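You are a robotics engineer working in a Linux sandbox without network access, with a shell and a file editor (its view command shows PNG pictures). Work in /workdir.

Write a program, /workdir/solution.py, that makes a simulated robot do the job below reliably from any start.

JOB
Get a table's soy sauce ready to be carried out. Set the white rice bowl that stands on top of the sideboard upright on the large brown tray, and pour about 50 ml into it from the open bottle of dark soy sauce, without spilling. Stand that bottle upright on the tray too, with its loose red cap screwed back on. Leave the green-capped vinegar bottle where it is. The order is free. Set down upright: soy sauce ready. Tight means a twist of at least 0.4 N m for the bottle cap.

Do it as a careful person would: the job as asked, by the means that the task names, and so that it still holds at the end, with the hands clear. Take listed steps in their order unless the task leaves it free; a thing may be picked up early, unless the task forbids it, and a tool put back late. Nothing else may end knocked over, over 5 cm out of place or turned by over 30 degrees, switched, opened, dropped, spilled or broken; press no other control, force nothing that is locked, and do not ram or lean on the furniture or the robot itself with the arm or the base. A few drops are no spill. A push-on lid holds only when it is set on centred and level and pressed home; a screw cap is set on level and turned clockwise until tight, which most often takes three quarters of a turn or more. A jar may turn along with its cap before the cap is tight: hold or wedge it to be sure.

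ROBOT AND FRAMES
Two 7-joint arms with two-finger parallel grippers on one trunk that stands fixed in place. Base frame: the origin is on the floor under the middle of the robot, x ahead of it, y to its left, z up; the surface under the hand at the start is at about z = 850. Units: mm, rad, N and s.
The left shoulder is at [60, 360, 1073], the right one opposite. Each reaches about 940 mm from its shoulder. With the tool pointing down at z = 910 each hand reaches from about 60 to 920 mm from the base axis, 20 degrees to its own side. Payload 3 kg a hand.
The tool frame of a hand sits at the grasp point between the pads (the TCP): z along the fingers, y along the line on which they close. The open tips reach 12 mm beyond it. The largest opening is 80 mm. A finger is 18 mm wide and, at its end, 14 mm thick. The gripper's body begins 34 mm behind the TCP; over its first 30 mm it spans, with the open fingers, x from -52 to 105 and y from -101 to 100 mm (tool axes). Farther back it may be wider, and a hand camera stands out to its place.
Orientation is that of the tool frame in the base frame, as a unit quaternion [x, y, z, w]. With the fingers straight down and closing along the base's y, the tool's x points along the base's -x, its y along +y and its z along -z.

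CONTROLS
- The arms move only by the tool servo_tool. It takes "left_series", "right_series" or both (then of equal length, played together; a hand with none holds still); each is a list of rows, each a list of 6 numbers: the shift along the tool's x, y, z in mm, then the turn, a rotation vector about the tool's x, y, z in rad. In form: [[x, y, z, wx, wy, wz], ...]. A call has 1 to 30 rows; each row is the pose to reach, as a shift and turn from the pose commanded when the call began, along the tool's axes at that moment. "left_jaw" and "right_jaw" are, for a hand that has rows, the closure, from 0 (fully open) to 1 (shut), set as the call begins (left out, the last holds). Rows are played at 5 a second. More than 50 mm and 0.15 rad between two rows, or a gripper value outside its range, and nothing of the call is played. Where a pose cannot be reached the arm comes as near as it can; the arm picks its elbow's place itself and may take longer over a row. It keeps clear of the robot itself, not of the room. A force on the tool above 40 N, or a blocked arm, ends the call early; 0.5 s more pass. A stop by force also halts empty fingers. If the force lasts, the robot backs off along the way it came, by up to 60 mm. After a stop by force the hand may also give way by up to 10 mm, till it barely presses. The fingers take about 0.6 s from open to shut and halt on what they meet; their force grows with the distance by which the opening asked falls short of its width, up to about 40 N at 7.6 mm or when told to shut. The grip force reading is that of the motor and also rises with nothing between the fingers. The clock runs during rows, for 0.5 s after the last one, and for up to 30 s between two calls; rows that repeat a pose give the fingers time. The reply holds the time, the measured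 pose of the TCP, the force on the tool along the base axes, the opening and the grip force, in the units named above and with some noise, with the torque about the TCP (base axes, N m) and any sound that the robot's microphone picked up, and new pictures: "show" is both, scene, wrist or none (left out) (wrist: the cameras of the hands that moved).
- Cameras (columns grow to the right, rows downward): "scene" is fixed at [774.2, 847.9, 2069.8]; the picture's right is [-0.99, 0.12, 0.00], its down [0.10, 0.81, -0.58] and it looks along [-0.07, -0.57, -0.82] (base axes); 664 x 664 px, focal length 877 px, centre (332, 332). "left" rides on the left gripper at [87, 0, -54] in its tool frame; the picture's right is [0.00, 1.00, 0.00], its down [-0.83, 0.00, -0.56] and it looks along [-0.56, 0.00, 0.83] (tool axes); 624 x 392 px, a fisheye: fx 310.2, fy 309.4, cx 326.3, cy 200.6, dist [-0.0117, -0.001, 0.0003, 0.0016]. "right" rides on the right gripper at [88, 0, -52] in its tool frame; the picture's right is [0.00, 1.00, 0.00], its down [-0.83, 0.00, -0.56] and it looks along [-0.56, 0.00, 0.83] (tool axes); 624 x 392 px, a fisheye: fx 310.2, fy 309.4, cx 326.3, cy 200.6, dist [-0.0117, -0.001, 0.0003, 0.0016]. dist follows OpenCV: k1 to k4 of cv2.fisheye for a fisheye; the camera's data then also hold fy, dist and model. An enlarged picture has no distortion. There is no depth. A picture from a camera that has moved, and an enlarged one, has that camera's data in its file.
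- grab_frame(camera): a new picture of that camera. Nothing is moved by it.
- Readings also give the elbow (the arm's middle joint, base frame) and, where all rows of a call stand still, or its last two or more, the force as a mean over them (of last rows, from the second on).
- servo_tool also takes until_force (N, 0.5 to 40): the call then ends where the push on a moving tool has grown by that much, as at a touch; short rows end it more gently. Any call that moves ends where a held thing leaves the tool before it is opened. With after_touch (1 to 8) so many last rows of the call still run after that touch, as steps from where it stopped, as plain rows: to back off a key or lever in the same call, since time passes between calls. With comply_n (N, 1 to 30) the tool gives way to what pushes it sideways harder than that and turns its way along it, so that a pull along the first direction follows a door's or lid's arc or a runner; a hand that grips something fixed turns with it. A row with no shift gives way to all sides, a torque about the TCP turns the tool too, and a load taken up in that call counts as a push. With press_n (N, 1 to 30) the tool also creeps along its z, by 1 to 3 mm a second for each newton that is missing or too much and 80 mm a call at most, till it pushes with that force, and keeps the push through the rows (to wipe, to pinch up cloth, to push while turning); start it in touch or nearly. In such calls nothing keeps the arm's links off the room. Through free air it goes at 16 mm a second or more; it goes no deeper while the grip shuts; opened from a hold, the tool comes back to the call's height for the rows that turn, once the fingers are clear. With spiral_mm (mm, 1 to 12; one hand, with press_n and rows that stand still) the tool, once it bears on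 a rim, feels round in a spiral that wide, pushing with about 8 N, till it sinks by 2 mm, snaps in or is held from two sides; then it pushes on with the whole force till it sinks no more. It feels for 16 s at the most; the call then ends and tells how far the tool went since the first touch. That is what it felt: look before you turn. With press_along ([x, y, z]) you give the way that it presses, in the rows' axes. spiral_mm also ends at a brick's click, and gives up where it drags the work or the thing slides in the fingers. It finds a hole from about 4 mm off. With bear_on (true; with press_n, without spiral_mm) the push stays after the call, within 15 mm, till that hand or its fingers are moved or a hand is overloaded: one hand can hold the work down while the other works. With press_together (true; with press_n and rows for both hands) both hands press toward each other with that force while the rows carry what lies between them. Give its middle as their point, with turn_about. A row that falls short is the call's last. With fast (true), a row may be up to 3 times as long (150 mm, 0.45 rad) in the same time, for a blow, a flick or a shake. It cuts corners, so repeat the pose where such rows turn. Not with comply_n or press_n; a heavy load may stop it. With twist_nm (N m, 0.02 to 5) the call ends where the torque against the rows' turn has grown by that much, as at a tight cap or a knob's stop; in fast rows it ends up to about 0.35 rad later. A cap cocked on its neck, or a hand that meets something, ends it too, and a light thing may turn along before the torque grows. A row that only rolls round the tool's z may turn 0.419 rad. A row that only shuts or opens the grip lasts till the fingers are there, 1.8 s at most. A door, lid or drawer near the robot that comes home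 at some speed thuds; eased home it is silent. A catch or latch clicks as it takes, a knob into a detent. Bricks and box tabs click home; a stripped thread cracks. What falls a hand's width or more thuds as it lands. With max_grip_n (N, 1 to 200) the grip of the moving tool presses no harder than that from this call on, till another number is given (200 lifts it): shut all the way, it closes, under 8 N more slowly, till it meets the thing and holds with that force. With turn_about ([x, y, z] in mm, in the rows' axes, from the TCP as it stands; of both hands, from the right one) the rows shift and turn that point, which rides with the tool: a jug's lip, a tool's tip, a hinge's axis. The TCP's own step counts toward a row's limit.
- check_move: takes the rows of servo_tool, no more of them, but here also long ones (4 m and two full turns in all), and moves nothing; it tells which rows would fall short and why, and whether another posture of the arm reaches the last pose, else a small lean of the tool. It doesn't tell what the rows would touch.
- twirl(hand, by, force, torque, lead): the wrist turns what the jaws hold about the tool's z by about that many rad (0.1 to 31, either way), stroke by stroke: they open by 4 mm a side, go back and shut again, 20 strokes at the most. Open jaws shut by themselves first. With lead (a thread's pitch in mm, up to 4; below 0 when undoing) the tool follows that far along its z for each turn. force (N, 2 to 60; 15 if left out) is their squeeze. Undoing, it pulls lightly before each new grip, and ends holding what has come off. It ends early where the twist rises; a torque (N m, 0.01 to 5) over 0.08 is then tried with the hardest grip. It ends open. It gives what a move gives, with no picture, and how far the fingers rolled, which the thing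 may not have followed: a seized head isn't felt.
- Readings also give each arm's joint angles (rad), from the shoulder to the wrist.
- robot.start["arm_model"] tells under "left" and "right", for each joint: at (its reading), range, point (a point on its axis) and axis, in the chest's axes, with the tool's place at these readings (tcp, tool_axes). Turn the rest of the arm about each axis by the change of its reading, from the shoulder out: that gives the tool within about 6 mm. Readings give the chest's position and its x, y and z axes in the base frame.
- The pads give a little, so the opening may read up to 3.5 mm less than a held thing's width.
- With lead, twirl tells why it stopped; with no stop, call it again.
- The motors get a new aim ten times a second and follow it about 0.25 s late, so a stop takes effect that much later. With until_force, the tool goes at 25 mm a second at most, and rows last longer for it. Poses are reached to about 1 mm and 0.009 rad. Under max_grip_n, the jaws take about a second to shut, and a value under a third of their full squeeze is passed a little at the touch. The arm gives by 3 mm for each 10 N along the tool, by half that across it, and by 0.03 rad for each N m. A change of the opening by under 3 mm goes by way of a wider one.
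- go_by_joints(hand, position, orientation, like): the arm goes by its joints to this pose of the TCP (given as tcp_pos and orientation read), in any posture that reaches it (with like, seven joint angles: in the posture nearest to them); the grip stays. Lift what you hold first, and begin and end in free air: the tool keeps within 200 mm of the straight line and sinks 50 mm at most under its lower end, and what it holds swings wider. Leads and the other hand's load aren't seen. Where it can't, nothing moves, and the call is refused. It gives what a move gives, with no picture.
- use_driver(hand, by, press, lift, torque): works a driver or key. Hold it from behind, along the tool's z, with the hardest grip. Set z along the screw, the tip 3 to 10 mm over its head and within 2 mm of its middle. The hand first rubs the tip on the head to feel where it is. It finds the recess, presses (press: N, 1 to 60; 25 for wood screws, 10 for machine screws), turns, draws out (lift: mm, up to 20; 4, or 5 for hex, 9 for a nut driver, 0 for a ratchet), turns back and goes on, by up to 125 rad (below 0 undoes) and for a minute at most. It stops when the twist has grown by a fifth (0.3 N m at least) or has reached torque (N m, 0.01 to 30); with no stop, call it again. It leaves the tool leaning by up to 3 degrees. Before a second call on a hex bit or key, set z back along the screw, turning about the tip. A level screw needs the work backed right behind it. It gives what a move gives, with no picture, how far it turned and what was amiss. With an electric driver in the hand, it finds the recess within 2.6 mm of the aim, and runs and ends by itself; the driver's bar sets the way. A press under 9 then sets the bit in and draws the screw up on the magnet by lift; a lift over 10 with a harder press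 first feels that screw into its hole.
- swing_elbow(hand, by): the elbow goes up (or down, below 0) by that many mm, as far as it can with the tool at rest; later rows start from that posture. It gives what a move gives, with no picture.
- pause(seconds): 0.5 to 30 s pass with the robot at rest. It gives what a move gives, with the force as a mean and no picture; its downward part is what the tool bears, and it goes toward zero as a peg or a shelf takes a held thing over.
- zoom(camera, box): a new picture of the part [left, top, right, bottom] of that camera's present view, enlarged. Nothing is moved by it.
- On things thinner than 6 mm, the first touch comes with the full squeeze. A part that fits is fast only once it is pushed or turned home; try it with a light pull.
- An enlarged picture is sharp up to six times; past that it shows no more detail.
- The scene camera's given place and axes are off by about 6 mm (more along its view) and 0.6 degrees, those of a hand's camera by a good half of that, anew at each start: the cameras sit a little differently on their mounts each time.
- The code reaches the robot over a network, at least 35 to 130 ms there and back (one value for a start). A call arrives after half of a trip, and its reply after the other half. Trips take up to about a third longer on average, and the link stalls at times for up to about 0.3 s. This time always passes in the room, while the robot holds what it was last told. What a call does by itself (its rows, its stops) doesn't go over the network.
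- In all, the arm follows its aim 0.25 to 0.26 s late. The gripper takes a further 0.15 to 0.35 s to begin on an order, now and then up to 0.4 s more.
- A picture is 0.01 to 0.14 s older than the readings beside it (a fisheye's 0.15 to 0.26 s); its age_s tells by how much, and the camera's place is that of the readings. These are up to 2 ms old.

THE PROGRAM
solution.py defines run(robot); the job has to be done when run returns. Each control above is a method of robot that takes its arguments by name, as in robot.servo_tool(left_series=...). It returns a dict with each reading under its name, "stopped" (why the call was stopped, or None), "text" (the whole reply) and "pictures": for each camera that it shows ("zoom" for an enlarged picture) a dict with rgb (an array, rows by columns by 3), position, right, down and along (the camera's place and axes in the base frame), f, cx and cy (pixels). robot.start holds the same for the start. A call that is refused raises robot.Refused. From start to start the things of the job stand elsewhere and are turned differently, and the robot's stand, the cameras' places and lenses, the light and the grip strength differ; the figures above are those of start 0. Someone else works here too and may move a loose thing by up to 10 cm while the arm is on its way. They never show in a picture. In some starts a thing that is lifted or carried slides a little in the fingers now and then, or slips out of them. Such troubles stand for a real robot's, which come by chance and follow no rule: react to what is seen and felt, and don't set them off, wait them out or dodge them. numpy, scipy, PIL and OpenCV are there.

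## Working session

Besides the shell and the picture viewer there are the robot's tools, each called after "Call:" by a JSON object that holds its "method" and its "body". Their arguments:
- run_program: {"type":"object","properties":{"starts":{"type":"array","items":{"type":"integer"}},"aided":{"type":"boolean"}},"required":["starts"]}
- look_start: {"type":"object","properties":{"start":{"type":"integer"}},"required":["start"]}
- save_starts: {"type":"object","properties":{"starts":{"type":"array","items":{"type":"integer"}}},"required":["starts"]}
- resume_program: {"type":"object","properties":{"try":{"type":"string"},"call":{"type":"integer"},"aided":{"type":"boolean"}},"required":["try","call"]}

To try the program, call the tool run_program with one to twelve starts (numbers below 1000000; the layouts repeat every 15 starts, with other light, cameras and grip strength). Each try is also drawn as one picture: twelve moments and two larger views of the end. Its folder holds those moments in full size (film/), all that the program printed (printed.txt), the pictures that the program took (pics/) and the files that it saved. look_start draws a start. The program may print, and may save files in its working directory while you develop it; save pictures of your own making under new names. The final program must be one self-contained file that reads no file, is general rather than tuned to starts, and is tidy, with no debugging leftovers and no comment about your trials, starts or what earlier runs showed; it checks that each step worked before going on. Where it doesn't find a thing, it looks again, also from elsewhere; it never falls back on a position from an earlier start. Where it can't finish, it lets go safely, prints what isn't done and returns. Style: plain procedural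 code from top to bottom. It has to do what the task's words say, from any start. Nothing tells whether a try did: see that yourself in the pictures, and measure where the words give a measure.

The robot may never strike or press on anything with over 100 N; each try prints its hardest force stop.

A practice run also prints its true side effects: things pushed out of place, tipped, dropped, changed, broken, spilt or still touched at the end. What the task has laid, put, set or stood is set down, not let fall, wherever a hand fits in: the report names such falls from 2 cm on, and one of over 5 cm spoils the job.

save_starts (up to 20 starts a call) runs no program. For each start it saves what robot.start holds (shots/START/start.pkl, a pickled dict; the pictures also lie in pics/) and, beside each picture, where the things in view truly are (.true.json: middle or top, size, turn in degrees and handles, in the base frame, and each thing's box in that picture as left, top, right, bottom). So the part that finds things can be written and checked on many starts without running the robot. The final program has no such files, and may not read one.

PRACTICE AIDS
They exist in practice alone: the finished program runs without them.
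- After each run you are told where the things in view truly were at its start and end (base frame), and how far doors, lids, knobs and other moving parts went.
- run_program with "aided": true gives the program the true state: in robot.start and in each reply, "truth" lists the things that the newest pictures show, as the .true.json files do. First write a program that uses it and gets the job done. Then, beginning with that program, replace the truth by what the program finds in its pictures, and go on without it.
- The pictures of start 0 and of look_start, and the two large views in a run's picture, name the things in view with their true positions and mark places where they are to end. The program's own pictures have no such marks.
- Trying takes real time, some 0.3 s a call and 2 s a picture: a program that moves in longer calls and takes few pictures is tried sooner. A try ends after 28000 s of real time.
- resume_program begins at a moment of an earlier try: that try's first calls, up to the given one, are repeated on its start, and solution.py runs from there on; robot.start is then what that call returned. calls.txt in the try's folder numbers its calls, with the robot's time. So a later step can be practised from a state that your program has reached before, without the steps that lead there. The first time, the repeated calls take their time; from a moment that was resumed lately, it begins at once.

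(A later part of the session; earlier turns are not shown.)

Call:
{"method": "run_program", "body": {"starts": [9,11,1,3,20,23], "aided": true}}

```text
start 9: the program ran to its end; ended at 446 s after 279 calls; force stops 0; side effects: none; picture: runs/016_start9/film.png
truly, at the start (base frame, mm): rice bowl middle [776.0, -176.0, 879.0], turned -84.0 degrees; tray top [763.0, 246.0, 854.0], turned -176.0 degrees; soy sauce bottle middle [689.0, -31.0, 916.0], turned -84.0 degrees; cooking pot lid middle [771.0, -420.0, 1065.0], turned -90.0 degrees; electric cooking pot heat dial middle [641.0, -420.0, 902.0], turned to 210.0 degrees (shut 210.0, open 0.0); electric cooking pot middle [771.0, -420.0, 945.0], turned -90.0 degrees; bottle cap middle [874.0, -180.0, 978.0], turned 90.0 degrees; vinegar bottle middle [874.0, -180.0, 916.0], turned 90.0 degrees; electric cooking pot plug middle [988.0, -260.0, 1020.0], turned -90.0 degrees; bottle cap middle [794.0, -60.0, 858.0], turned 90.0 degrees; canteen tray middle [763.0, 246.0, 861.0], turned -176.0 degrees; lid middle [878.0, -30.0, 957.0], turned -95.0 degrees
truly, at the end (base frame, mm): rice bowl middle [676.0, 275.0, 883.0], turned -83.0 degrees; tray top [763.0, 246.0, 854.0], turned -176.0 degrees; soy sauce bottle middle [643.0, 158.0, 920.0], turned -128.0 degrees; cooking pot lid middle [771.0, -420.0, 1065.0], turned -90.0 degrees; electric cooking pot heat dial middle [641.0, -420.0, 902.0], turned to 210.0 degrees (shut 210.0, open 0.0); bottle cap middle [643.0, 158.0, 983.0], turned -59.0 degrees
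truly, parts that move: electric cooking pot heat dial turns from 210 (shut) to 0 (open) degrees: 210 at the start, 210 to 210 on the way, 210 at the end; top left sideboard drawer slides from 0 (shut) to 388 (open) mm: 0 at the start, 0 to 0 on the way, 0 at the end; top right sideboard drawer slides from 0 (shut) to 388 (open) mm: 0 at the start, 0 to 0 on the way, 0 at the end
9 -118.3 1013.3] err [0.9 0.7] tilt 0 w 28.5
[173 t290 r755]   stopped: stopped in row 25 (right hand): the force on the tool changed by as much as was asked; the commanded pose now 
[173 t295 r755] felt True foot [ 560.3 -120.4  973.2] F [0.0, -0.8, -0.7]
[177 t298 r761] locate right bottle [ 560.5 -122.5  852.8] share 0.77 err [ 0.5 -0.5] tilt 0
[179 t302 r766] == tighten_cap
[179 t302 r766] take left bottle az -80
[184 t307 r776] locate left bottle [ 558.7 -121.8  851.8] share 0.93 err [-1.3  0.2] tilt 0
[187 t310 r783] locate left bottle [ 558.  -116.6  852.5] share 0.62 err [-2.   5.4] tilt 0
[192 t318 r792] took left bottle w 48.1 F [0.2, -0.5, 0.4]
[196 t323 r805] locate right bottle [ 560.  -122.3  853.3] share 0.78 err [ 1.  -0.3] tilt 0
[197 t324 r808] == screw_cap
[225 t371 r904]   stopped: stopped in row 5 (right hand): the torque grew by the amount asked; the commanded pose is now the measured one
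[229 t378 r915] twist 0.44 L [-0.01, -0.03, -0.43] F [-1.0, -0.9, 0.3]
[230 t379 r917] twist 0.35 L [-0.04, -0.04, -0.36] F [0.3, 0.0, 1.0]
[231 t380 r920] twist 0.51 L [-0.03, 0.05, -0.49] F [-1.8, -0.3, 0.4]
[232 t381 r921] twist 0.52 L [-0.04, 0.01, -0.49] F [-0.6, -1.0, -0.4]
[233 t382 r924] twist 0.59 L [0.04, -0.01, -0.57] F [-0.4, 1.2, -0.3]
[234 t383 r926] twist 0.60 L [-0.04, -0.03, -0.62] F [-0.2, -2.3, 0.6]
[243 t400 r948] == bring_bottle
[243 t400 r948] take left bottle az 220
[248 t405 r958] locate left bottle [ 559.3 -119.6  847.7] share 0.88 err [1.3 1.4] tilt 0
[251 t407 r962] locate left bottle [ 559.8 -120.3  847.8] share 0.88 err [1.8 0.7] tilt 0
[255 t414 r968] took left bottle w 28.5 F [-0.4, 0.2, 0.0]
[259 t419 r981] tray_moved False
[261 t419 r986] seat left bottle True share 0.72 shift [-2.2  0.1  2.9] foot [648.  163.3 896.5] err [2.  2.3] tilt 0 w 28.5
[263 t422 r1005]   stopped: stopped in row 26 (left hand): the force on the tool changed by as much as was asked; the commanded pose now l
[263 t428 r1005] felt True foot [644.5 159.1 851.8] F [-0.4, -0.1, -2.8]
[267 t430 r1015] locate left bottle [643.5 158.7 851.5] share 0.87 err [0.5 0.7] tilt 0
[279 t446 r1051] table [] edges (np.float64(496.0), np.float64(994.0)) tray [762. 244.] 4 err [-1. -2.] tilt 0 | bowl [672. 274.] err [-4. -1.] tilt; bottle [641. 156.] err [-2. -2.] tilt; vinegar [ 868. -181.] err [-6. -1.] tilt; tin [875. -33.] err [-3. -3.] tilt; pot [ 765. -416.] 
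Soy sauce ready.
[279 t446 r1051] end {'poured', 'tight', 'cap on', 'right camera', 'left camera'}

start 11: the program ran to its end; ended at 497 s after 338 calls; force stops 0; side effects: none; picture: runs/016_start11/film.png
truly, at the start (base frame, mm): rice bowl middle [546.0, -241.0, 879.0], turned 75.0 degrees; tray top [815.0, 333.0, 854.0], turned -94.0 degrees; soy sauce bottle middle [545.0, 120.0, 916.0], turned 163.0 degrees; canteen tray middle [815.0, 333.0, 861.0], turned -94.0 degrees; cooking pot lid middle [771.0, -470.0, 1065.0], turned -90.0 degrees; bottle cap middle [876.0, -230.0, 978.0], turned 90.0 degrees; lid middle [878.0, -80.0, 957.0], turned -95.0 degrees
truly, at the end (base frame, mm): rice bowl middle [788.0, 391.0, 883.0], turned 78.0 degrees; tray top [815.0, 333.0, 854.0], turned -94.0 degrees; soy sauce bottle middle [745.0, 219.0, 920.0], turned 170.0 degrees; cooking pot lid middle [771.0, -470.0, 1065.0], turned -90.0 degrees; electric cooking pot heat dial middle [641.0, -470.0, 902.0], turned to 210.0 degrees (shut 210.0, open 0.0); bottle cap middle [745.0, 219.0, 983.0], turned -133.0 degrees
truly, parts that move: electric cooking pot heat dial turns from 210 (shut) to 0 (open) degrees: 210 at the start, 210 to 210 on the way, 210 at the end; top left sideboard drawer slides from 0 (shut) to 388 (open) mm: 0 at the start, 0 to 0 on the way, 0 at the end; top right sideboard drawer slides from 0 (shut) to 388 (open) mm: 0 at the start, 0 to 0 on the way, 0 at the end
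locate right bottle [559.9 -83.8 849.7] share 0.98 err [-0.1  0.2] tilt 0
[225 t331 r832] seat right cap True share 0.57 shift [ 1.  -0.1  0.6] foot [ 560.2  -82.8 1012.1] err [-0.8  1.2] tilt 0 w 28.4
[229 t335 r845]   stopped: stopped in row 23 (right hand): the force on the tool changed by as much as was asked; the commanded pose now 
[229 t340 r845] felt True foot [560.3 -83.7 972.6] F [0.2, -0.4, -0.2]
[233 t343 r854] locate right bottle [559.9 -86.  853.1] share 0.78 err [-0.1 -1. ] tilt 0
[235 t347 r858] == tighten_cap
[235 t347 r858] take left bottle az -80
[240 t353 r869] locate left bottle [559.8 -85.6 852.4] share 0.96 err [-0.2 -0.6] tilt 0
[243 t356 r875] locate left bottle [559.9 -81.3 853.1] share 0.61 err [-0.1  3.7] tilt 0
[248 t364 r885] took left bottle w 48.8 F [0.9, -0.3, -0.4]
[252 t369 r897] locate right bottle [560.8 -85.9 853. ] share 0.78 err [-0.2 -0.9] tilt 0
[253 t371 r899] == screw_cap
[284 t420 r1009]   stopped: stopped in row 5 (right hand): the torque grew by the amount asked; the commanded pose is now the measured one
[291 t432 r1032] twist 0.51 L [0.01, 0.05, -0.52] F [-0.7, -0.4, 2.8]
[292 t433 r1035] twist 0.52 L [0.03, 0.06, -0.5] F [-1.1, -1.1, 2.2]
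[293 t434 r1038] twist 0.55 L [0.03, 0.11, -0.54] F [-0.5, -0.1, 3.5]
[294 t435 r1042] twist 0.64 L [0.16, 0.08, -0.64] F [-1.1, 2.2, 2.0]
[303 t452 r1071] == bring_bottle
[303 t452 r1071] take left bottle az 220
[308 t458 r1082] locate left bottle [561.9 -84.1 847.9] share 0.86 err [1.9 0.9] tilt 0
[311 t459 r1087] locate left bottle [561.6 -84.2 848. ] share 0.89 err [1.6 0.8] tilt 0
[313 t463 r1091] took left bottle w 28.9 F [-0.2, 0.3, 0.2]
[318 t471 r1108] tray_moved False
[320 t471 r1112] seat left bottle True share 0.91 shift [-1.  -0.4  1.5] foot [749.3 220.6 896.8] err [2.3 1.6] tilt 1 w 28.9
[322 t473 r1123]   stopped: stopped in row 26 (left hand): the force on the tool changed by as much as was asked; the commanded pose now l
[322 t479 r1123] felt True foot [747.4 220.2 852.3] F [0.8, 0.0, -1.5]
[326 t481 r1130] locate left bottle [746.9 219.8 851.7] share 0.86 err [1.9 0.8] tilt 0
[338 t497 r1155] table [] edges (np.float64(496.0), np.float64(992.0)) tray [818. 328.] 86 err [ 3. -5.] tilt 0 | bowl [780. 391.] err [-8.  0.] tilt; bottle [743. 219.] err [-2.  0.] tilt; vinegar [ 871. -229.] err [-5.  1.] tilt; tin [875. -81.] err [-3. -1.] tilt; pot [ 765. -470.] 
Soy sauce ready.
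[338 t497 r1155] end {'cap on', 'right camera', 'poured', 'left camera', 'tight'}

start 1: the program ran to its end; ended at 404 s after 258 calls; force stops 0; side effects: none; picture: runs/016_start1/film.png
truly, at the start (base frame, mm): rice bowl middle [579.0, -394.0, 879.0], turned 81.0 degrees; tray top [702.0, 242.0, 854.0], turned 95.0 degrees; soy sauce bottle middle [734.0, -139.0, 916.0], turned -81.0 degrees; bottle cap middle [736.0, -280.0, 978.0], turned 90.0 degrees; canteen tray middle [702.0, 242.0, 861.0], turned 95.0 degrees; cooking pot lid middle [771.0, -520.0, 1065.0], turned -90.0 degrees; vinegar bottle middle [736.0, -280.0, 916.0], turned 90.0 degrees; bottle cap middle [656.0, -160.0, 858.0], turned 90.0 degrees; electric cooking pot heat dial middle [641.0, -520.0, 902.0], turned to 210.0 degrees (shut 210.0, open 0.0)
truly, at the end (base frame, mm): rice bowl middle [690.0, 328.0, 883.0], turned 78.0 degrees; tray top [702.0, 242.0, 854.0], turned 95.0 degrees; soy sauce bottle middle [654.0, 121.0, 920.0], turned -81.0 degrees; cooking pot lid middle [771.0, -520.0, 1065.0], turned -90.0 degrees; electric cooking pot heat dial middle [641.0, -520.0, 902.0], turned to 210.0 degrees (shut 210.0, open 0.0); bottle cap middle [736.0, -280.0, 978.0], turned 90.0 degrees; bottle cap middle [654.0, 121.0, 983.0], turned -150.0 degrees
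truly, parts that move: electric cooking pot heat dial turns from 210 (shut) to 0 (open) degrees: 210 at the start, 210 to 210 on the way, 210 at the end; top right sideboard drawer slides from 0 (shut) to 388 (open) mm: 0 at the start, 0 to 0 on the way, 0 at the end; top left sideboard drawer slides from 0 (shut) to 388 (open) mm: 0 at the start, 0 to 0 on the way, 0 at the end
ight bottle [ 557.3 -280.3  850. ] share 0.96 err [-0.7 -0.3] tilt 0
[146 t243 r662] seat right cap True share 0.57 shift [-1.4  0.  -0.4] foot [ 558.  -279.1 1012.4] err [0.  0.9] tilt 0 w 28.7
[150 t247 r679]   stopped: stopped in row 24 (right hand): the force on the tool changed by as much as was asked; the commanded pose now 
[150 t252 r679] felt True foot [ 556.9 -280.5  973.3] F [-0.7, -0.8, 0.4]
[154 t254 r686] locate right bottle [ 557.1 -282.9  853.1] share 0.74 err [ 0.1 -0.9] tilt 0
[156 t259 r691] == tighten_cap
[156 t259 r691] take left bottle az -80
[161 t264 r702] locate left bottle [ 558.  -281.   851.5] share 0.94 err [1. 1.] tilt 0
[165 t267 r710] locate left bottle [ 556.9 -277.3  852.4] share 0.63 err [-0.1  4.7] tilt 0
[170 t275 r720] took left bottle w 49.1 F [0.3, -0.1, -0.2]
[174 t280 r732] locate right bottle [ 558.3 -282.2  853.1] share 0.73 err [ 0.3 -1.2] tilt 0
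[175 t282 r735] == screw_cap
[205 t329 r822]   stopped: stopped in row 5 (right hand): the torque grew by the amount asked; the commanded pose is now the measured one
[210 t337 r837] twist 0.42 L [-0.02, -0.14, -0.4] F [1.4, 1.4, 0.3]
[211 t338 r839] twist 0.45 L [-0.01, -0.14, -0.46] F [0.5, 0.4, 1.1]
[212 t339 r841] twist 0.49 L [-0.03, -0.12, -0.51] F [0.6, -0.5, 0.3]
[213 t340 r844] twist 0.60 L [-0.02, -0.04, -0.62] F [0.2, -0.4, 3.0]
[222 t357 r868] == bring_bottle
[222 t357 r869] take left bottle az 175
[228 t366 r883] locate left bottle [ 562.6 -281.   847.8] share 0.96 err [4.6 0. ] tilt 0
[231 t368 r888] locate left bottle [ 562.6 -280.9  847.5] share 0.94 err [4.6 0.1] tilt 0
[234 t373 r893] took left bottle w 28.9 F [-0.6, 0.4, 0.2]
[238 t380 r906] tray_moved False
[240 t380 r911] seat left bottle True share 0.72 shift [ 0.2 -0.1  0.6] foot [656.6 120.2 900.2] err [ 4.6 -0.8] tilt 0 w 28.9
[242 t381 r919]   stopped: stopped in row 24 (left hand): the force on the tool changed by as much as was asked; the commanded pose now l
[242 t387 r919] felt True foot [657.7 119.5 853.8] F [0.0, 0.0, -2.6]
[246 t389 r926] locate left bottle [657.9 121.1 852.1] share 0.81 err [3.9 0.1] tilt 0
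[258 t404 r952] table [] edges (np.float64(496.0), np.float64(994.0)) tray [702. 240.] 96 err [ 0. -2.] tilt 0 | bowl [687. 328.] err [-3.  0.] tilt; bottle [656. 123.] err [2. 2.] tilt 0; vinegar [ 736. -280.] err [0. 0.] tilt 0; tin [ 878. -132.] err [ 0. -2.] tilt; pot [ 765. -521.] 
Soy sauce ready.
[258 t404 r952] end {'right camera', 'poured', 'tight', 'left camera', 'cap on'}

start 3: the program ran to its end; ended at 392 s after 226 calls; force stops 0; side effects: none; picture: runs/016_start3/film.png
truly, at the start (base frame, mm): rice bowl middle [673.0, -221.0, 879.0], turned 153.0 degrees; tray top [766.0, 232.0, 854.0], turned 1.0 degrees; soy sauce bottle middle [646.0, 10.0, 916.0], turned 46.0 degrees; cooking pot lid middle [821.0, -470.0, 1065.0], turned -90.0 degrees; electric cooking pot heat dial middle [691.0, -470.0, 902.0], turned to 210.0 degrees (shut 210.0, open 0.0); bottle cap middle [893.0, -230.0, 978.0], turned 90.0 degrees; canteen tray middle [766.0, 232.0, 861.0], turned 1.0 degrees; electric cooking pot middle [821.0, -470.0, 945.0], turned -90.0 degrees
truly, at the end (base frame, mm): rice bowl middle [676.0, 263.0, 883.0], turned 151.0 degrees; tray top [766.0, 232.0, 854.0], turned 1.0 degrees; soy sauce bottle middle [602.0, -143.0, 916.0], turned 24.0 degrees; cooking pot lid middle [821.0, -470.0, 1065.0], turned -90.0 degrees; electric cooking pot heat dial middle [691.0, -470.0, 902.0], turned to 210.0 degrees (shut 210.0, open 0.0)
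truly, parts that move: electric cooking pot heat dial turns from 210 (shut) to 0 (open) degrees: 210 at the start, 210 to 210 on the way, 210 at the end; top left sideboard drawer slides from 0 (shut) to 388 (open) mm: 0 at the start, 0 to 0 on the way, 0 at the end; top right sideboard drawer slides from 0 (shut) to 388 (open) mm: 0 at the start, 0 to 0 on the way, 0 at the end
_cap_on
[151 t265 r679] take right cap az 220
[156 t276 r696] locate right cap [ 813.3 -111.2  848.6] share 0.97 err [ 0.3 -1.2] tilt 0
Trying again: the cap has to be gripped another way.
[168 t292 r728] table [] edges (np.float64(546.0), np.float64(1042.0)) tray [764. 228.] 1 err [-2. -4.] tilt 0 | bowl [674. 259.] err [-2. -4.] tilt; bottle [ 601. -147.] err [-1. -4.] tilt; cap [ 811. -114.] err [-2. -4.] tilt; vinegar [ 891. -235.] err [-2. -5.] tilt; tin [925. -81.] err [-3. -1.] tilt; pot [ 821. -473.] 
[168 t292 r728] == put_cap_on
[168 t292 r729] take right cap az 220
[173 t303 r744] locate right cap [ 813.5 -111.3  847.8] share 0.99 err [ 0.5 -1.3] tilt 0
Trying again: the cap has to be gripped another way.
[185 t318 r773] table [] edges (np.float64(546.0), np.float64(1044.0)) tray [764. 228.] 1 err [-2. -4.] tilt 0 | bowl [674. 259.] err [-2. -4.] tilt; bottle [ 601. -144.] err [-1. -1.] tilt; cap [ 811. -114.] err [-2. -4.] tilt; vinegar [ 891. -235.] err [-2. -5.] tilt; tin [925. -84.] err [-3. -4.] tilt; pot [ 821. -473.] 
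[185 t318 r773] == put_cap_on
[185 t318 r774] take right cap az 220
[190 t329 r790] locate right cap [ 813.3 -111.3  848.4] share 1.00 err [ 0.3 -1.3] tilt 0
Trying again: the cap has to be gripped another way.
[202 t347 r820] table [] edges (np.float64(546.0), np.float64(1044.0)) tray [768. 228.] 1 err [ 2. -4.] tilt 0 | bowl [674. 259.] err [-2. -4.] tilt; bottle [ 601. -147.] err [-1. -4.] tilt; cap [ 811. -114.] err [-2. -4.] tilt; vinegar [ 888. -232.] err [-5. -2.] tilt; tin [925. -81.] err [-3. -1.] tilt; pot [ 821. -473.] 
[202 t347 r820] == put_cap_on
[202 t347 r821] take right cap az 220
[207 t358 r836] locate right cap [ 813.3 -111.1  848.1] share 0.98 err [ 0.3 -1.1] tilt 0
Trying again: the cap has to be gripped another way.
[219 t376 r864] table [] edges (np.float64(546.0), np.float64(1042.0)) tray [768. 228.] 1 err [ 2. -4.] tilt 0 | bowl [674. 259.] err [-2. -4.] tilt; bottle [ 601. -147.] err [-1. -4.] tilt; cap [ 811. -114.] err [-2. -4.] tilt; vinegar [ 891. -235.] err [-2. -5.] tilt; tin [925. -84.] err [-3. -4.] tilt; pot [ 821. -473.] 
[219 t376 r864] == put_cap_on
[219 t376 r865] take right cap az 220
[224 t387 r882] locate right cap [ 813.4 -111.3  847.8] share 0.98 err [ 0.4 -1.3] tilt 0
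Trying again: the cap has to be gripped another way.
Not done: the cap is not on the bottle; the cap is not screwed tight; the bottle is not on the tray.
[226 t392 r888] end {'left camera', 'right camera', 'poured'}

start 20: the program ran to its end; ended at 375 s after 236 calls; force stops 0; side effects: none; picture: runs/016_start20/film.png
truly, at the start (base frame, mm): rice bowl middle [526.0, -68.0, 879.0], turned -163.0 degrees; tray top [665.0, 437.0, 854.0], turned -81.0 degrees; soy sauce bottle middle [751.0, 147.0, 916.0], turned 95.0 degrees; bottle cap middle [750.0, -143.0, 978.0], turned 90.0 degrees; vinegar bottle middle [750.0, -143.0, 916.0], turned 90.0 degrees; lid middle [828.0, -30.0, 957.0], turned -95.0 degrees; bottle cap middle [670.0, -23.0, 858.0], turned 90.0 degrees; cooking pot lid middle [721.0, -420.0, 1065.0], turned -90.0 degrees; canteen tray middle [665.0, 437.0, 861.0], turned -81.0 degrees; tea tin middle [828.0, -30.0, 906.0], turned -95.0 degrees; electric cooking pot plug middle [938.0, -260.0, 1020.0], turned -90.0 degrees
truly, at the end (base frame, mm): rice bowl middle [662.0, 396.0, 883.0], turned -161.0 degrees; tray top [665.0, 437.0, 854.0], turned -81.0 degrees; soy sauce bottle middle [610.0, 289.0, 920.0], turned 51.0 degrees; bottle cap middle [610.0, 289.0, 983.0], turned -61.0 degrees; cooking pot lid middle [721.0, -420.0, 1065.0], turned -90.0 degrees; electric cooking pot heat dial middle [591.0, -420.0, 902.0], turned to 210.0 degrees (shut 210.0, open 0.0); electric cooking pot middle [721.0, -420.0, 945.0], turned -90.0 degrees
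truly, parts that move: electric cooking pot heat dial turns from 210 (shut) to 0 (open) degrees: 210 at the start, 210 to 210 on the way, 210 at the end; top left sideboard drawer slides from 0 (shut) to 388 (open) mm: 0 at the start, 0 to 0 on the way, 0 at the end; top right sideboard drawer slides from 0 (shut) to 388 (open) mm: 0 at the start, 0 to 0 on the way, 0 at the end
lt 0
[124 t213 r573] seat right cap True share 0.52 shift [-2.7 -0.8  0.5] foot [ 535.7  -95.9 1012.3] err [-0.3  2.1] tilt 0 w 28.7
[128 t217 r594]   stopped: stopped in row 25 (right hand): the force on the tool changed by as much as was asked; the commanded pose now 
[128 t222 r594] felt True foot [535. -98. 973.] F [1.0, 1.1, 0.5]
[132 t225 r605] locate right bottle [ 534.8 -101.2  853.6] share 0.91 err [ 0.8 -0.2] tilt 0
[134 t229 r613] == tighten_cap
[134 t229 r613] take left bottle az -80
[139 t235 r629] locate left bottle [ 533.4 -101.2  851.2] share 0.93 err [-0.6 -0.2] tilt 0
[142 t238 r638] locate left bottle [ 532.6 -101.4  852.3] share 0.74 err [-1.4 -0.4] tilt 0
[146 t245 r651] took left bottle w 48.5 F [0.2, 0.1, -0.2]
[150 t249 r668] locate right bottle [ 533.4 -100.7  853.1] share 0.72 err [0.4 0.3] tilt 0
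[151 t251 r671] == screw_cap
[183 t302 r787]   stopped: stopped in row 5 (right hand): the torque grew by the amount asked; the commanded pose is now the measured one
[187 t310 r800] twist 0.43 L [0.01, 0.06, -0.43] F [-0.4, -0.4, 0.2]
[188 t311 r802] twist 0.52 L [0.0, 0.07, -0.54] F [-0.6, -0.6, -0.2]
[189 t312 r804] twist 0.57 L [0.02, 0.02, -0.57] F [-0.6, -0.9, -0.8]
[190 t313 r806] twist 0.56 L [-0.05, 0.04, -0.56] F [-0.9, -1.1, 2.4]
[191 t314 r808] twist 0.63 L [-0.03, 0.01, -0.63] F [-0.6, -1.5, 2.6]
[200 t330 r829] == bring_bottle
[200 t330 r829] take left bottle az 220
[205 t336 r839] locate left bottle [ 534.5 -100.2  847.4] share 0.84 err [1.5 0.8] tilt 0
[208 t337 r844] locate left bottle [ 534.4 -100.3  847.5] share 0.81 err [1.4 0.7] tilt 0
[212 t344 r852] took left bottle w 28.4 F [0.2, -0.1, 0.0]
[216 t350 r867] tray_moved False
[218 t350 r874] seat left bottle True share 0.91 shift [-0.8 -0.1  1.6] foot [611.4 291.4 899.1] err [1.4 1.4] tilt 1 w 28.4
[220 t352 r888]   stopped: stopped in row 25 (left hand): the force on the tool changed by as much as was asked; the commanded pose now l
[220 t358 r888] felt True foot [612.7 289.9 852.8] F [-0.5, -0.6, -2.1]
[224 t360 r896] locate left bottle [611.1 290.3 851.6] share 0.81 err [1.1 1.3] tilt 0
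[236 t375 r922] table [] edges (np.float64(444.0), np.float64(942.0)) tray [662. 428.] 99 err [-3. -9.] tilt 0 | bowl [656. 394.] err [-6. -2.] tilt; bottle [607. 285.] err [-3. -4.] tilt; vinegar [ 744. -145.] err [-6. -2.] tilt; tin [826. -33.] err [-2. -3.] tilt; pot [ 716. -419.] 
Soy sauce ready.
[236 t375 r922] end {'left camera', 'tight', 'poured', 'right camera', 'cap on'}

start 23: the program ran to its end; ended at 380 s after 238 calls; force stops 0; side effects: none; picture: runs/016_start23/film.png
truly, at the start (base frame, mm): rice bowl middle [743.0, -74.0, 879.0], turned 89.0 degrees; tray top [744.0, 350.0, 854.0], turned 76.0 degrees; soy sauce bottle middle [593.0, -117.0, 916.0], turned 144.0 degrees; bottle cap middle [850.0, -280.0, 978.0], turned 90.0 degrees; canteen tray middle [744.0, 350.0, 861.0], turned 76.0 degrees; cooking pot lid middle [821.0, -470.0, 1065.0], turned -90.0 degrees; vinegar bottle middle [850.0, -280.0, 916.0], turned 90.0 degrees; bottle cap middle [770.0, -160.0, 858.0], turned 90.0 degrees; electric cooking pot heat dial middle [691.0, -470.0, 902.0], turned to 210.0 degrees (shut 210.0, open 0.0); electric cooking pot middle [821.0, -470.0, 945.0], turned -90.0 degrees; lid middle [928.0, -80.0, 957.0], turned -95.0 degrees
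truly, at the end (base frame, mm): rice bowl middle [715.0, 382.0, 883.0], turned 84.0 degrees; tray top [744.0, 350.0, 854.0], turned 76.0 degrees; soy sauce bottle middle [685.0, 239.0, 920.0], turned 167.0 degrees; bottle cap middle [685.0, 239.0, 983.0], turned -30.0 degrees; cooking pot lid middle [821.0, -470.0, 1065.0], turned -90.0 degrees; electric cooking pot heat dial middle [691.0, -470.0, 902.0], turned to 210.0 degrees (shut 210.0, open 0.0)
truly, parts that move: electric cooking pot heat dial turns from 210 (shut) to 0 (open) degrees: 210 at the start, 210 to 210 on the way, 210 at the end; top left sideboard drawer slides from 0 (shut) to 388 (open) mm: 0 at the start, 0 to 0 on the way, 0 at the end; top right sideboard drawer slides from 0 (shut) to 388 (open) mm: 0 at the start, 0 to 0 on the way, 0 at the end
 [-1.9 -0.5 -1.1] foot [ 606.8  -74.3 1011. ] err [-0.2  0.7] tilt 0 w 28.5
[128 t218 r614]   stopped: stopped in row 25 (right hand): the force on the tool changed by as much as was asked; the commanded pose now 
[128 t224 r614] felt True foot [607.9 -79.  974. ] F [-0.6, 0.1, 0.4]
[132 t226 r625] locate right bottle [608.8 -80.5 853.6] share 0.83 err [ 0.8 -0.5] tilt 0
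[134 t230 r632] == tighten_cap
[134 t230 r632] take left bottle az -57
[139 t236 r648] locate left bottle [605.9 -78.9 852.3] share 0.92 err [-2.1  1.1] tilt 0
[142 t239 r657] locate left bottle [607.1 -80.5 851.8] share 0.76 err [-0.9 -0.5] tilt 0
[146 t247 r668] took left bottle w 47.9 F [0.3, 1.0, 0.1]
[150 t252 r686] locate right bottle [608.  -80.1 852.7] share 0.72 err [1.  0.9] tilt 0
[151 t253 r689] == screw_cap
[182 t303 r803]   stopped: stopped in row 5 (right hand): the torque grew by the amount asked; the commanded pose is now the measured one
[188 t313 r819] twist 0.32 L [-0.02, -0.08, -0.3] F [0.3, -1.9, 0.0]
[189 t314 r821] twist 0.40 L [0.0, -0.04, -0.39] F [1.0, -0.2, -0.9]
[190 t315 r823] twist 0.41 L [-0.01, -0.02, -0.41] F [-0.5, -0.8, 0.7]
[191 t316 r825] twist 0.52 L [0.02, -0.06, -0.54] F [-0.2, -0.7, 1.2]
[192 t317 r827] twist 0.58 L [-0.02, -0.05, -0.59] F [0.3, -2.4, 0.2]
[193 t318 r830] twist 0.62 L [-0.04, -0.08, -0.63] F [-0.8, -1.0, 0.9]
[202 t336 r858] == bring_bottle
[202 t336 r858] take left bottle az 220
[207 t342 r870] locate left bottle [607.8 -79.2 847.8] share 0.89 err [0.8 0.8] tilt 0
[210 t344 r875] locate left bottle [607.6 -79.3 847.4] share 0.87 err [0.6 0.7] tilt 0
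[214 t350 r884] took left bottle w 28.7 F [0.5, -0.7, 0.7]
[218 t356 r898] tray_moved False
[220 t356 r902] seat left bottle True share 0.72 shift [-0.1  0.3  3. ] foot [685.4 240.4 896.6] err [1.4 1.4] tilt 0 w 28.7
[222 t358 r913]   stopped: stopped in row 27 (left hand): the force on the tool changed by as much as was asked; the commanded pose now l
[222 t364 r913] felt True foot [685.7 241.  851.7] F [-0.1, 0.7, -2.5]
[226 t366 r921] locate left bottle [685.6 240.2 851.9] share 0.87 err [0.6 1.2] tilt 0
[238 t380 r945] table [] edges (np.float64(546.0), np.float64(1048.0)) tray [748. 344.] 75 err [ 4. -6.] tilt 0 | bowl [713. 382.] err [-2.  0.] tilt; bottle [685. 237.] err [ 0. -2.] tilt; vinegar [ 849. -283.] err [-1. -3.] tilt; tin [925. -81.] err [-3. -1.] tilt; pot [ 812. -470.] 
Soy sauce ready.
[238 t380 r945] end {'right camera', 'cap on', 'poured', 'tight', 'left camera'}
```

```bash
cd /workdir; for s in 9 11 1 3 20 23; do echo "--- $s"; grep -E "JUMP|Trying|heard|holds|mount|felt|seat right" runs/016_start$s/printed.txt | cut -c1-150; grep "pour tilt" runs/016_start$s/printed.txt | sed -E 's/.*tilt ([0-9.]+) vol ([0-9.]+).*/\1:\2/' | tr '\n' ' '; echo; done; grep -c . /tmp/m3.txt; grep -E "BAD|Trying" /tmp/m3.txt | cut -c1-420
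```

```text
--- 9
[27 t47 r95] felt True foot [ 586.6 -129.1  854.6] F [-0.1, 0.0, -0.5]
[49 t88 r160] felt True foot [675.9 270.8 857.3] F [0.4, 0.4, -1.0]
[65 t110 r193] mount left [ 2.1  1.1 -0.2] [675.3 273.9 854. ] err [-0.7 -1.1] tilt 0
The bowl holds about 51 ml.
[107 t204 r549] felt True foot [ 557.3 -120.4  849.9] F [0.8, -0.1, -0.7]
[124 t227 r605] mount right [ 2.1 -1.5  3.9] [ 559.9 -120.2  850. ] err [0.9 0.8] tilt 0
[141 t248 r661] seat right cap True share 0.60 shift [-9.4 -1.4  9. ] foot [722.6 -98.4 931.3] err [ 5.6 12.6] tilt 0 w 28.6
[143 t256 r677] felt True foot [ 716.1 -110.3  845.3] F [-0.2, 0.0, 0.2]
[169 t285 r740] seat right cap True share 0.69 shift [-0.1 -0.8 -0.4] foot [ 560.9 -118.3 1013.3] err [0.9 0.7] tilt 0 w 28.5
[173 t295 r755] felt True foot [ 560.3 -120.4  973.2] F [0.0, -0.8, -0.7]
[225 t371 r904]   stopped: stopped in row 5 (right hand): the torque grew by the amount asked; the commanded pose is now the measured one
[263 t428 r1005] felt True foot [644.5 159.1 851.8] F [-0.4, -0.1, -2.8]
53.6:0.0 72.5:0.0 75.0:0.0 77.4:0.0 80.2:0.0 82.5:0.0 84.9:3.2 70.9:10.7 71.3:11.0 89.2:29.7 75.6:35.9 75.2:35.5 91.3:59.2 77.9:50.9 77.3:50.9 
--- 11
[29 t53 r91] felt True foot [788.2 390.  856.7] F [0.1, 1.0, -0.1]
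[45 t76 r126] mount left [-1.  -0.6 -3.1] [788.1 390.2 854. ] err [ 0.1 -0.8] tilt 0
The bowl holds about 51 ml.
[89 t174 r460] felt True foot [559.4 -80.  850.9] F [0.6, -0.7, -0.7]
[106 t197 r515] mount right [ 1.2 -1.3  1.1] [559.8 -83.6 850. ] err [-0.2  0.4] tilt 0
[124 t219 r574] seat right cap True share 0.53 shift [-11.    0.8   9.5] foot [ 659.6 -203.7  951. ] err [11.6  6.3] tilt 0 w 28.6
[126 t228 r594] felt True foot [ 647.2 -209.9  845.5] F [1.2, -0.4, -0.4]
[152 t258 r663] seat right cap True share 0.60 shift [-1.   0.6  1.2] foot [ 558.5  -81.8 1010. ] err [-0.5  1.2] tilt 1 w 28.4
[157 t266 r677] felt True foot [561.4 -84.6 982.5] F [-0.1, 0.5, 0.9]
[162 t268 r687] seat right cap True share 0.54 shift [-0.6  0.2  0. ] foot [ 557.7  -82.6 1012.4] err [-1.3  1.4] tilt 1 w 28.4
[166 t275 r698] felt True foot [559.6 -84.6 982.3] F [-0.1, 0.2, 0.0]
[171 t277 r709] seat right cap True share 0.56 shift [-0.2 -0.4  0.8] foot [ 559.3  -83.8 1010.9] err [-0.7  1.2] tilt 1 w 28.4
[175 t284 r719] felt True foot [560.7 -84.2 981.6] F [0.1, 0.6, 0.5]
[180 t286 r729] seat right cap True share 0.58 shift [ 0.   0.1 -1.3] foot [ 559.5  -84.  1013. ] err [-0.5  1. ] tilt 1 w 28.4
[184 t293 r741] felt True foot [560.9 -82.5 983. ] F [0.4, 0.3, 0.3]
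[189 t295 r751] seat right cap True share 0.61 shift [ 0.  -0.3  0.8] foot [ 559.4  -82.  1011.4] err [-0.6  1. ] tilt 1 w 28.4
[193 t303 r760] felt True foot [557.6 -84.3 982.1] F [0.5, -1.1, 0.6]
[198 t304 r771] seat right cap True share 0.56 shift [ 0.3 -0.1 -1.2] foot [ 560.6  -83.5 1012.9] err [-0.4  1.5] tilt 1 w 28.4
[202 t311 r780] felt True foot [562.1 -84.4 983.4] F [0.8, -0.3, 0.1]
[207 t313 r790] seat right cap True share 0.56 shift [-0.1  0.2  1.2] foot [ 560.   -84.5 1011.2] err [-1.   1.5] tilt 1 w 28.4
[211 t321 r801] felt True foot [559.5 -81.1 982. ] F [-0.6, -0.8, 0.5]
[216 t322 r811] seat right cap True share 0.56 shift [-0.5  0.1 -0.6] foot [ 559.2  -83.  1012.5] err [-0.8  2. ] tilt 0 w 28.4
[220 t329 r819] felt True foot [559.3 -85.4 982.7] F [0.0, -0.6, 0.9]
[225 t331 r832] seat right cap True share 0.57 shift [ 1.  -0.1  0.6] foot [ 560.2  -82.8 1012.1] err [-0.8  1.2] tilt 0 w 28.4
[229 t340 r845] felt True foot [560.3 -83.7 972.6] F [0.2, -0.4, -0.2]
[284 t420 r1009]   stopped: stopped in row 5 (right hand): the torque grew by the amount asked; the commanded pose is now the measured one
[322 t479 r1123] felt True foot [747.4 220.2 852.3] F [0.8, 0.0, -1.5]
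53.9:0.0 72.3:0.0 74.8:0.0 77.5:0.0 80.4:0.0 82.6:0.0 84.6:2.4 71.2:10.4 70.7:10.4 89.4:33.8 75.3:38.5 75.6:38.1 91.3:59.7 77.6:50.9 77.1:50.9 
--- 1
[29 t46 r79] felt True foot [588.6 -80.2 853.7] F [-0.2, 0.1, -1.1]
[53 t84 r142] felt True foot [688.6 331.2 857.1] F [0.2, 0.2, -0.6]
[69 t105 r175] mount left [ 2.1  0.1 -0.4] [691.1 328.2 854. ] err [1.1 0.2] tilt 0
The bowl holds about 49 ml.
[110 t201 r552] felt True foot [ 559.3 -280.4  849.6] F [1.1, 0.1, 0.0]
[127 t223 r615] mount right [ 0.4 -3.7  3.1] [ 557.4 -280.6  850. ] err [-0.6 -0.6] tilt 0
[146 t243 r662] seat right cap True share 0.57 shift [-1.4  0.  -0.4] foot [ 558.  -279.1 1012.4] err [0.  0.9] tilt 0 w 28.7
[150 t252 r679] felt True foot [ 556.9 -280.5  973.3] F [-0.7, -0.8, 0.4]
[205 t329 r822]   stopped: stopped in row 5 (right hand): the torque grew by the amount asked; the commanded pose is now the measured one
[242 t387 r919] felt True foot [657.7 119.5 853.8] F [0.0, 0.0, -2.6]
54.3:0.0 72.4:0.0 74.8:0.0 77.4:0.0 80.2:0.0 82.5:0.0 84.9:3.6 71.1:11.7 70.7:11.7 89.3:33.0 75.5:37.7 75.5:37.7 91.0:58.7 76.9:49.5 77.2:49.5 
--- 3
[27 t52 r105] felt True foot [676.4 259.6 857.7] F [0.1, -0.2, -2.5]
[43 t74 r141] mount left [-2.1  1.5  3.4] [677.4 262.8 854. ] err [ 1.4 -0.2] tilt 0
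The bowl holds about 54 ml.
[81 t161 r451] felt True foot [ 606.3 -159.9  852.6] F [-0.5, -0.4, -1.5]
[99 t184 r493] mount right [ 1.3 -2.  -7.1] [ 602.3 -143.8  850. ] err [ 0.3 -0.8] tilt 0
Trying again: the cap has to be gripped another way.
Trying again: the cap has to be gripped another way.
Trying again: the cap has to be gripped another way.
Trying again: the cap has to be gripped another way.
Trying again: the cap has to be gripped another way.
Trying again: the cap has to be gripped another way.
Trying again: the cap has to be gripped another way.
Trying again: the cap has to be gripped another way.
53.7:0.0 72.4:0.0 75.1:0.0 77.4:0.0 80.3:5.4 66.2:14.9 66.1:14.9 83.9:34.6 69.8:39.8 69.8:39.4 85.8:61.8 71.8:53.8 71.8:53.3 
--- 20
[31 t51 r101] felt True foot [661.3 399.2 858.7] F [-0.1, 0.0, 0.4]
[47 t72 r138] mount left [1.  0.1 2.6] [661.3 394.7 854. ] err [-0.7 -1.3] tilt 0
The bowl holds about 50 ml.
[88 t165 r468] felt True foot [ 532.2 -101.   849.2] F [0.8, -0.1, -0.7]
[105 t188 r509] mount right [-2.   0.3  8. ] [535.  -98.5 850. ] err [0.  1.5] tilt 0
[124 t213 r573] seat right cap True share 0.52 shift [-2.7 -0.8  0.5] foot [ 535.7  -95.9 1012.3] err [-0.3  2.1] tilt 0 w 28.7
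[128 t222 r594] felt True foot [535. -98. 973.] F [1.0, 1.1, 0.5]
[183 t302 r787]   stopped: stopped in row 5 (right hand): the torque grew by the amount asked; the commanded pose is now the measured one
[220 t358 r888] felt True foot [612.7 289.9 852.8] F [-0.5, -0.6, -2.1]
54.0:0.0 72.5:0.0 75.1:0.0 77.3:0.0 80.1:0.0 82.6:0.0 85.0:3.4 70.9:12.9 70.9:12.9 89.3:29.3 74.7:38.5 75.2:38.5 91.0:59.2 77.2:50.4 76.6:50.4 
--- 23
[29 t50 r100] felt True foot [714.9 378.5 855.2] F [-0.3, -0.5, -0.3]
[45 t71 r135] mount left [-1.7  1.3 -0.1] [713.8 381.4 854. ] err [-1.2 -0.6] tilt 0
The bowl holds about 49 ml.
[88 t166 r477] felt True foot [605.2 -80.2 850.7] F [0.1, 0.9, -0.3]
[105 t189 r528] mount right [-1.2 -1.3 -0.2] [607.3 -78.  850. ] err [0.3 1. ] tilt 0
[125 t216 r596] seat right cap True share 0.63 shift [-1.9 -0.5 -1.1] foot [ 606.8  -74.3 1011. ] err [-0.2  0.7] tilt 0 w 28.5
[128 t224 r614] felt True foot [607.9 -79.  974. ] F [-0.6, 0.1, 0.4]
[182 t303 r803]   stopped: stopped in row 5 (right hand): the torque grew by the amount asked; the commanded pose is now the measured one
[222 t364 r913] felt True foot [685.7 241.  851.7] F [-0.1, 0.7, -2.5]
53.5:0.0 72.8:0.0 74.8:0.0 77.8:0.0 79.7:0.0 82.6:0.0 85.1:3.6 71.2:12.6 70.6:12.6 89.4:34.6 75.4:38.5 75.3:39.0 90.9:57.7 76.8:48.5 77.2:48.5 
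91
24 BAD R bowl@732,-128 az315 p90 r13 | L bowl@589,-220 az210 p90 r37 | L bottle@644,-85 az-65 p12 r31 | end [670. 270.] [ 560. -140.] t294 calls 131 cpu9 qm0.35 ['Not done: the cap is not on the bottle; the cap is not screwed tight; the bottle is not on the tray.', 'Trying again: the cap cannot be gripped.']
28 BAD R bowl@634,-285 az180 p90 r30 | R bowl@589,-100 az180 p90 r87 | R bowl@589,-100 az180 p90 r87 | R bowl@589,-100 az180 p90 r87 | R bowl@589,-100 az180 p90 r87 | R bowl@589,-100 az180 p90 r87 | R bowl@589,-100 az180 p90 r87 | R bowl@589,-100 az180 p90 r87 | R bowl@589,-100 az180 p90 r87 | R bowl@589,-100 az180 p90 r87 | R bowl@589,-100 az180 p90 r87 | R bowl@589,-100 az180 p90 r87 | R bowl@589,-100 az180 p90 r87
35 BAD L bowl@557,-42 az180 p90 r83 | L bottle@656,144 az-132 p12 r10 | end [660. 400.] [560. -80.] t263 calls 115 cpu7 qm0.48 ['Not done: the cap is not on the bottle; the cap is not screwed tight; the bottle is not on the tray.', 'Trying again: the cap cannot be gripped.']
39 BAD L bowl@708,-202 az210 p90 r30 | L bottle@722,16 az-117 p12 r5 | end [670. 270.] [ 560. -140.] t263 calls 115 cpu8 qm0.35 ['Not done: the cap is not on the bottle; the cap is not screwed tight; the bottle is not on the tray.', 'Trying again: the cap cannot be gripped.']
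42 BAD R bowl@709,-292 az210 p90 r39 | L bowl@589,-100 az180 p90 r82 | L bottle@722,-24 az-80 p12 r41 | end [680. 370.] [560. -80.] t287 calls 129 cpu7 qm0.59 ['Not done: the cap is not on the bottle; the cap is not screwed tight; the bottle is not on the tray.', 'Trying again: the cap cannot be gripped.']
44 BAD L bowl@718,-189 az195 p90 r46 | L bottle@534,49 az-50 p12 r33 | end [720. 350.] [560. -80.] t262 calls 115 cpu7 qm0.20 ['Not done: the cap is not on the bottle; the cap is not screwed tight; the bottle is not on the tray.', 'Trying again: the cap cannot be gripped.']
45 BAD L bowl@651,-256 az195 p90 r32 | L bottle@695,-51 az-57 p12 r27 | end [700. 300.] [ 610. -120.] t264 calls 115 cpu6 qm0.23 ['Not done: the cap is not on the bottle; the cap is not screwed tight; the bottle is not on the tray.', 'Trying again: the cap cannot be gripped.']
46 BAD L bowl@561,-305 az180 p90 r54 | L bottle@784,-136 az-27 p19 r16 | R cap@639,-226 az175 p90 r31 | R cap@549,-230 az235 p90 r52 | R cap@549,-230 az235 p90 r52 | R cap@549,-230 az235 p90 r52 | R cap@549,-230 az235 p90 r52 | R cap@549,-230 az235 p90 r52 | R cap@549,-230 az235 p90 r52 | R cap@549,-230 az235 p90 r52 | R cap@549,-230 az235 p90 r51 | R cap@549,-230 az235 p90 r51 | R cap@549,-230 az235 p90 r51 | R cap@
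54 BAD L bowl@694,-190 az210 p90 r46 | L bottle@716,11 az-80 p19 r15 | end [670. 270.] [ 560. -140.] t263 calls 115 cpu9 qm0.26 ['Not done: the cap is not on the bottle; the cap is not screwed tight; the bottle is not on the tray.', 'Trying again: the cap cannot be gripped.']
61 BAD R bowl@652,-331 az210 p90 r27 | L bowl@589,-100 az180 p90 r57 | L bottle@752,-59 az-42 p19 r25 | R cap@653,-236 az175 p90 r14 | L bottle@560,-339 az-80 p8 r57 | L bottle@560,-339 az295 p70 r40 | L bottle@560,-339 az295 p70 r40 | L bottle@560,-339 az295 p70 r40 | L bottle@560,-339 az295 p70 r40 | L bottle@560,-339 az295 p70 r40 | L bottle@560,-339 az295 p70 r40 | L bottle@560,-339 az295 p70 r40 | L bottle@560,-
69 BAD L bowl@688,-193 az255 p90 r26 | L bottle@637,-72 az-57 p12 r27 | end [670. 270.] [ 560. -140.] t263 calls 115 cpu6 qm0.16 ['Not done: the cap is not on the bottle; the cap is not screwed tight; the bottle is not on the tray.', 'Trying again: the cap cannot be gripped.']
76 BAD L bowl@579,-333 az195 p90 r65 | L bottle@744,-96 az-50 p12 r20 | R cap@619,-116 az220 p90 r57 | L bottle@559,-299 az-80 p8 r44 | L bottle@559,-299 az160 p102 r37 | L bottle@559,-299 az160 p102 r37 | L bottle@559,-299 az160 p102 r37 | L bottle@559,-299 az160 p102 r37 | L bottle@559,-299 az160 p102 r37 | L bottle@559,-299 az160 p102 r37 | L bottle@559,-299 az160 p102 r37 | L bottle@559,-299 az160 p102 r37 | end 
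91 BAD L bowl@599,-306 az180 p90 r47 | L bottle@767,-167 az-50 p12 r10 | R cap@601,-148 az220 p90 r61 | L bottle@559,-339 az-80 p8 r58 | L bottle@559,-339 az295 p70 r40 | L bottle@559,-339 az295 p70 r40 | L bottle@559,-339 az295 p70 r40 | L bottle@559,-339 az295 p70 r40 | L bottle@559,-339 az295 p70 r40 | L bottle@559,-339 az295 p70 r40 | L bottle@559,-339 az295 p70 r40 | L bottle@559,-339 az295 p70 r40 | end [670. 3
100 BAD L bowl@575,-184 az180 p90 r55 | L bottle@555,66 az-87 p12 r27 | end [670. 400.] [560. -80.] t265 calls 115 cpu6 qm0.41 ['Not done: the cap is not on the bottle; the cap is not screwed tight; the bottle is not on the tray.', 'Trying again: the cap cannot be gripped.']
```

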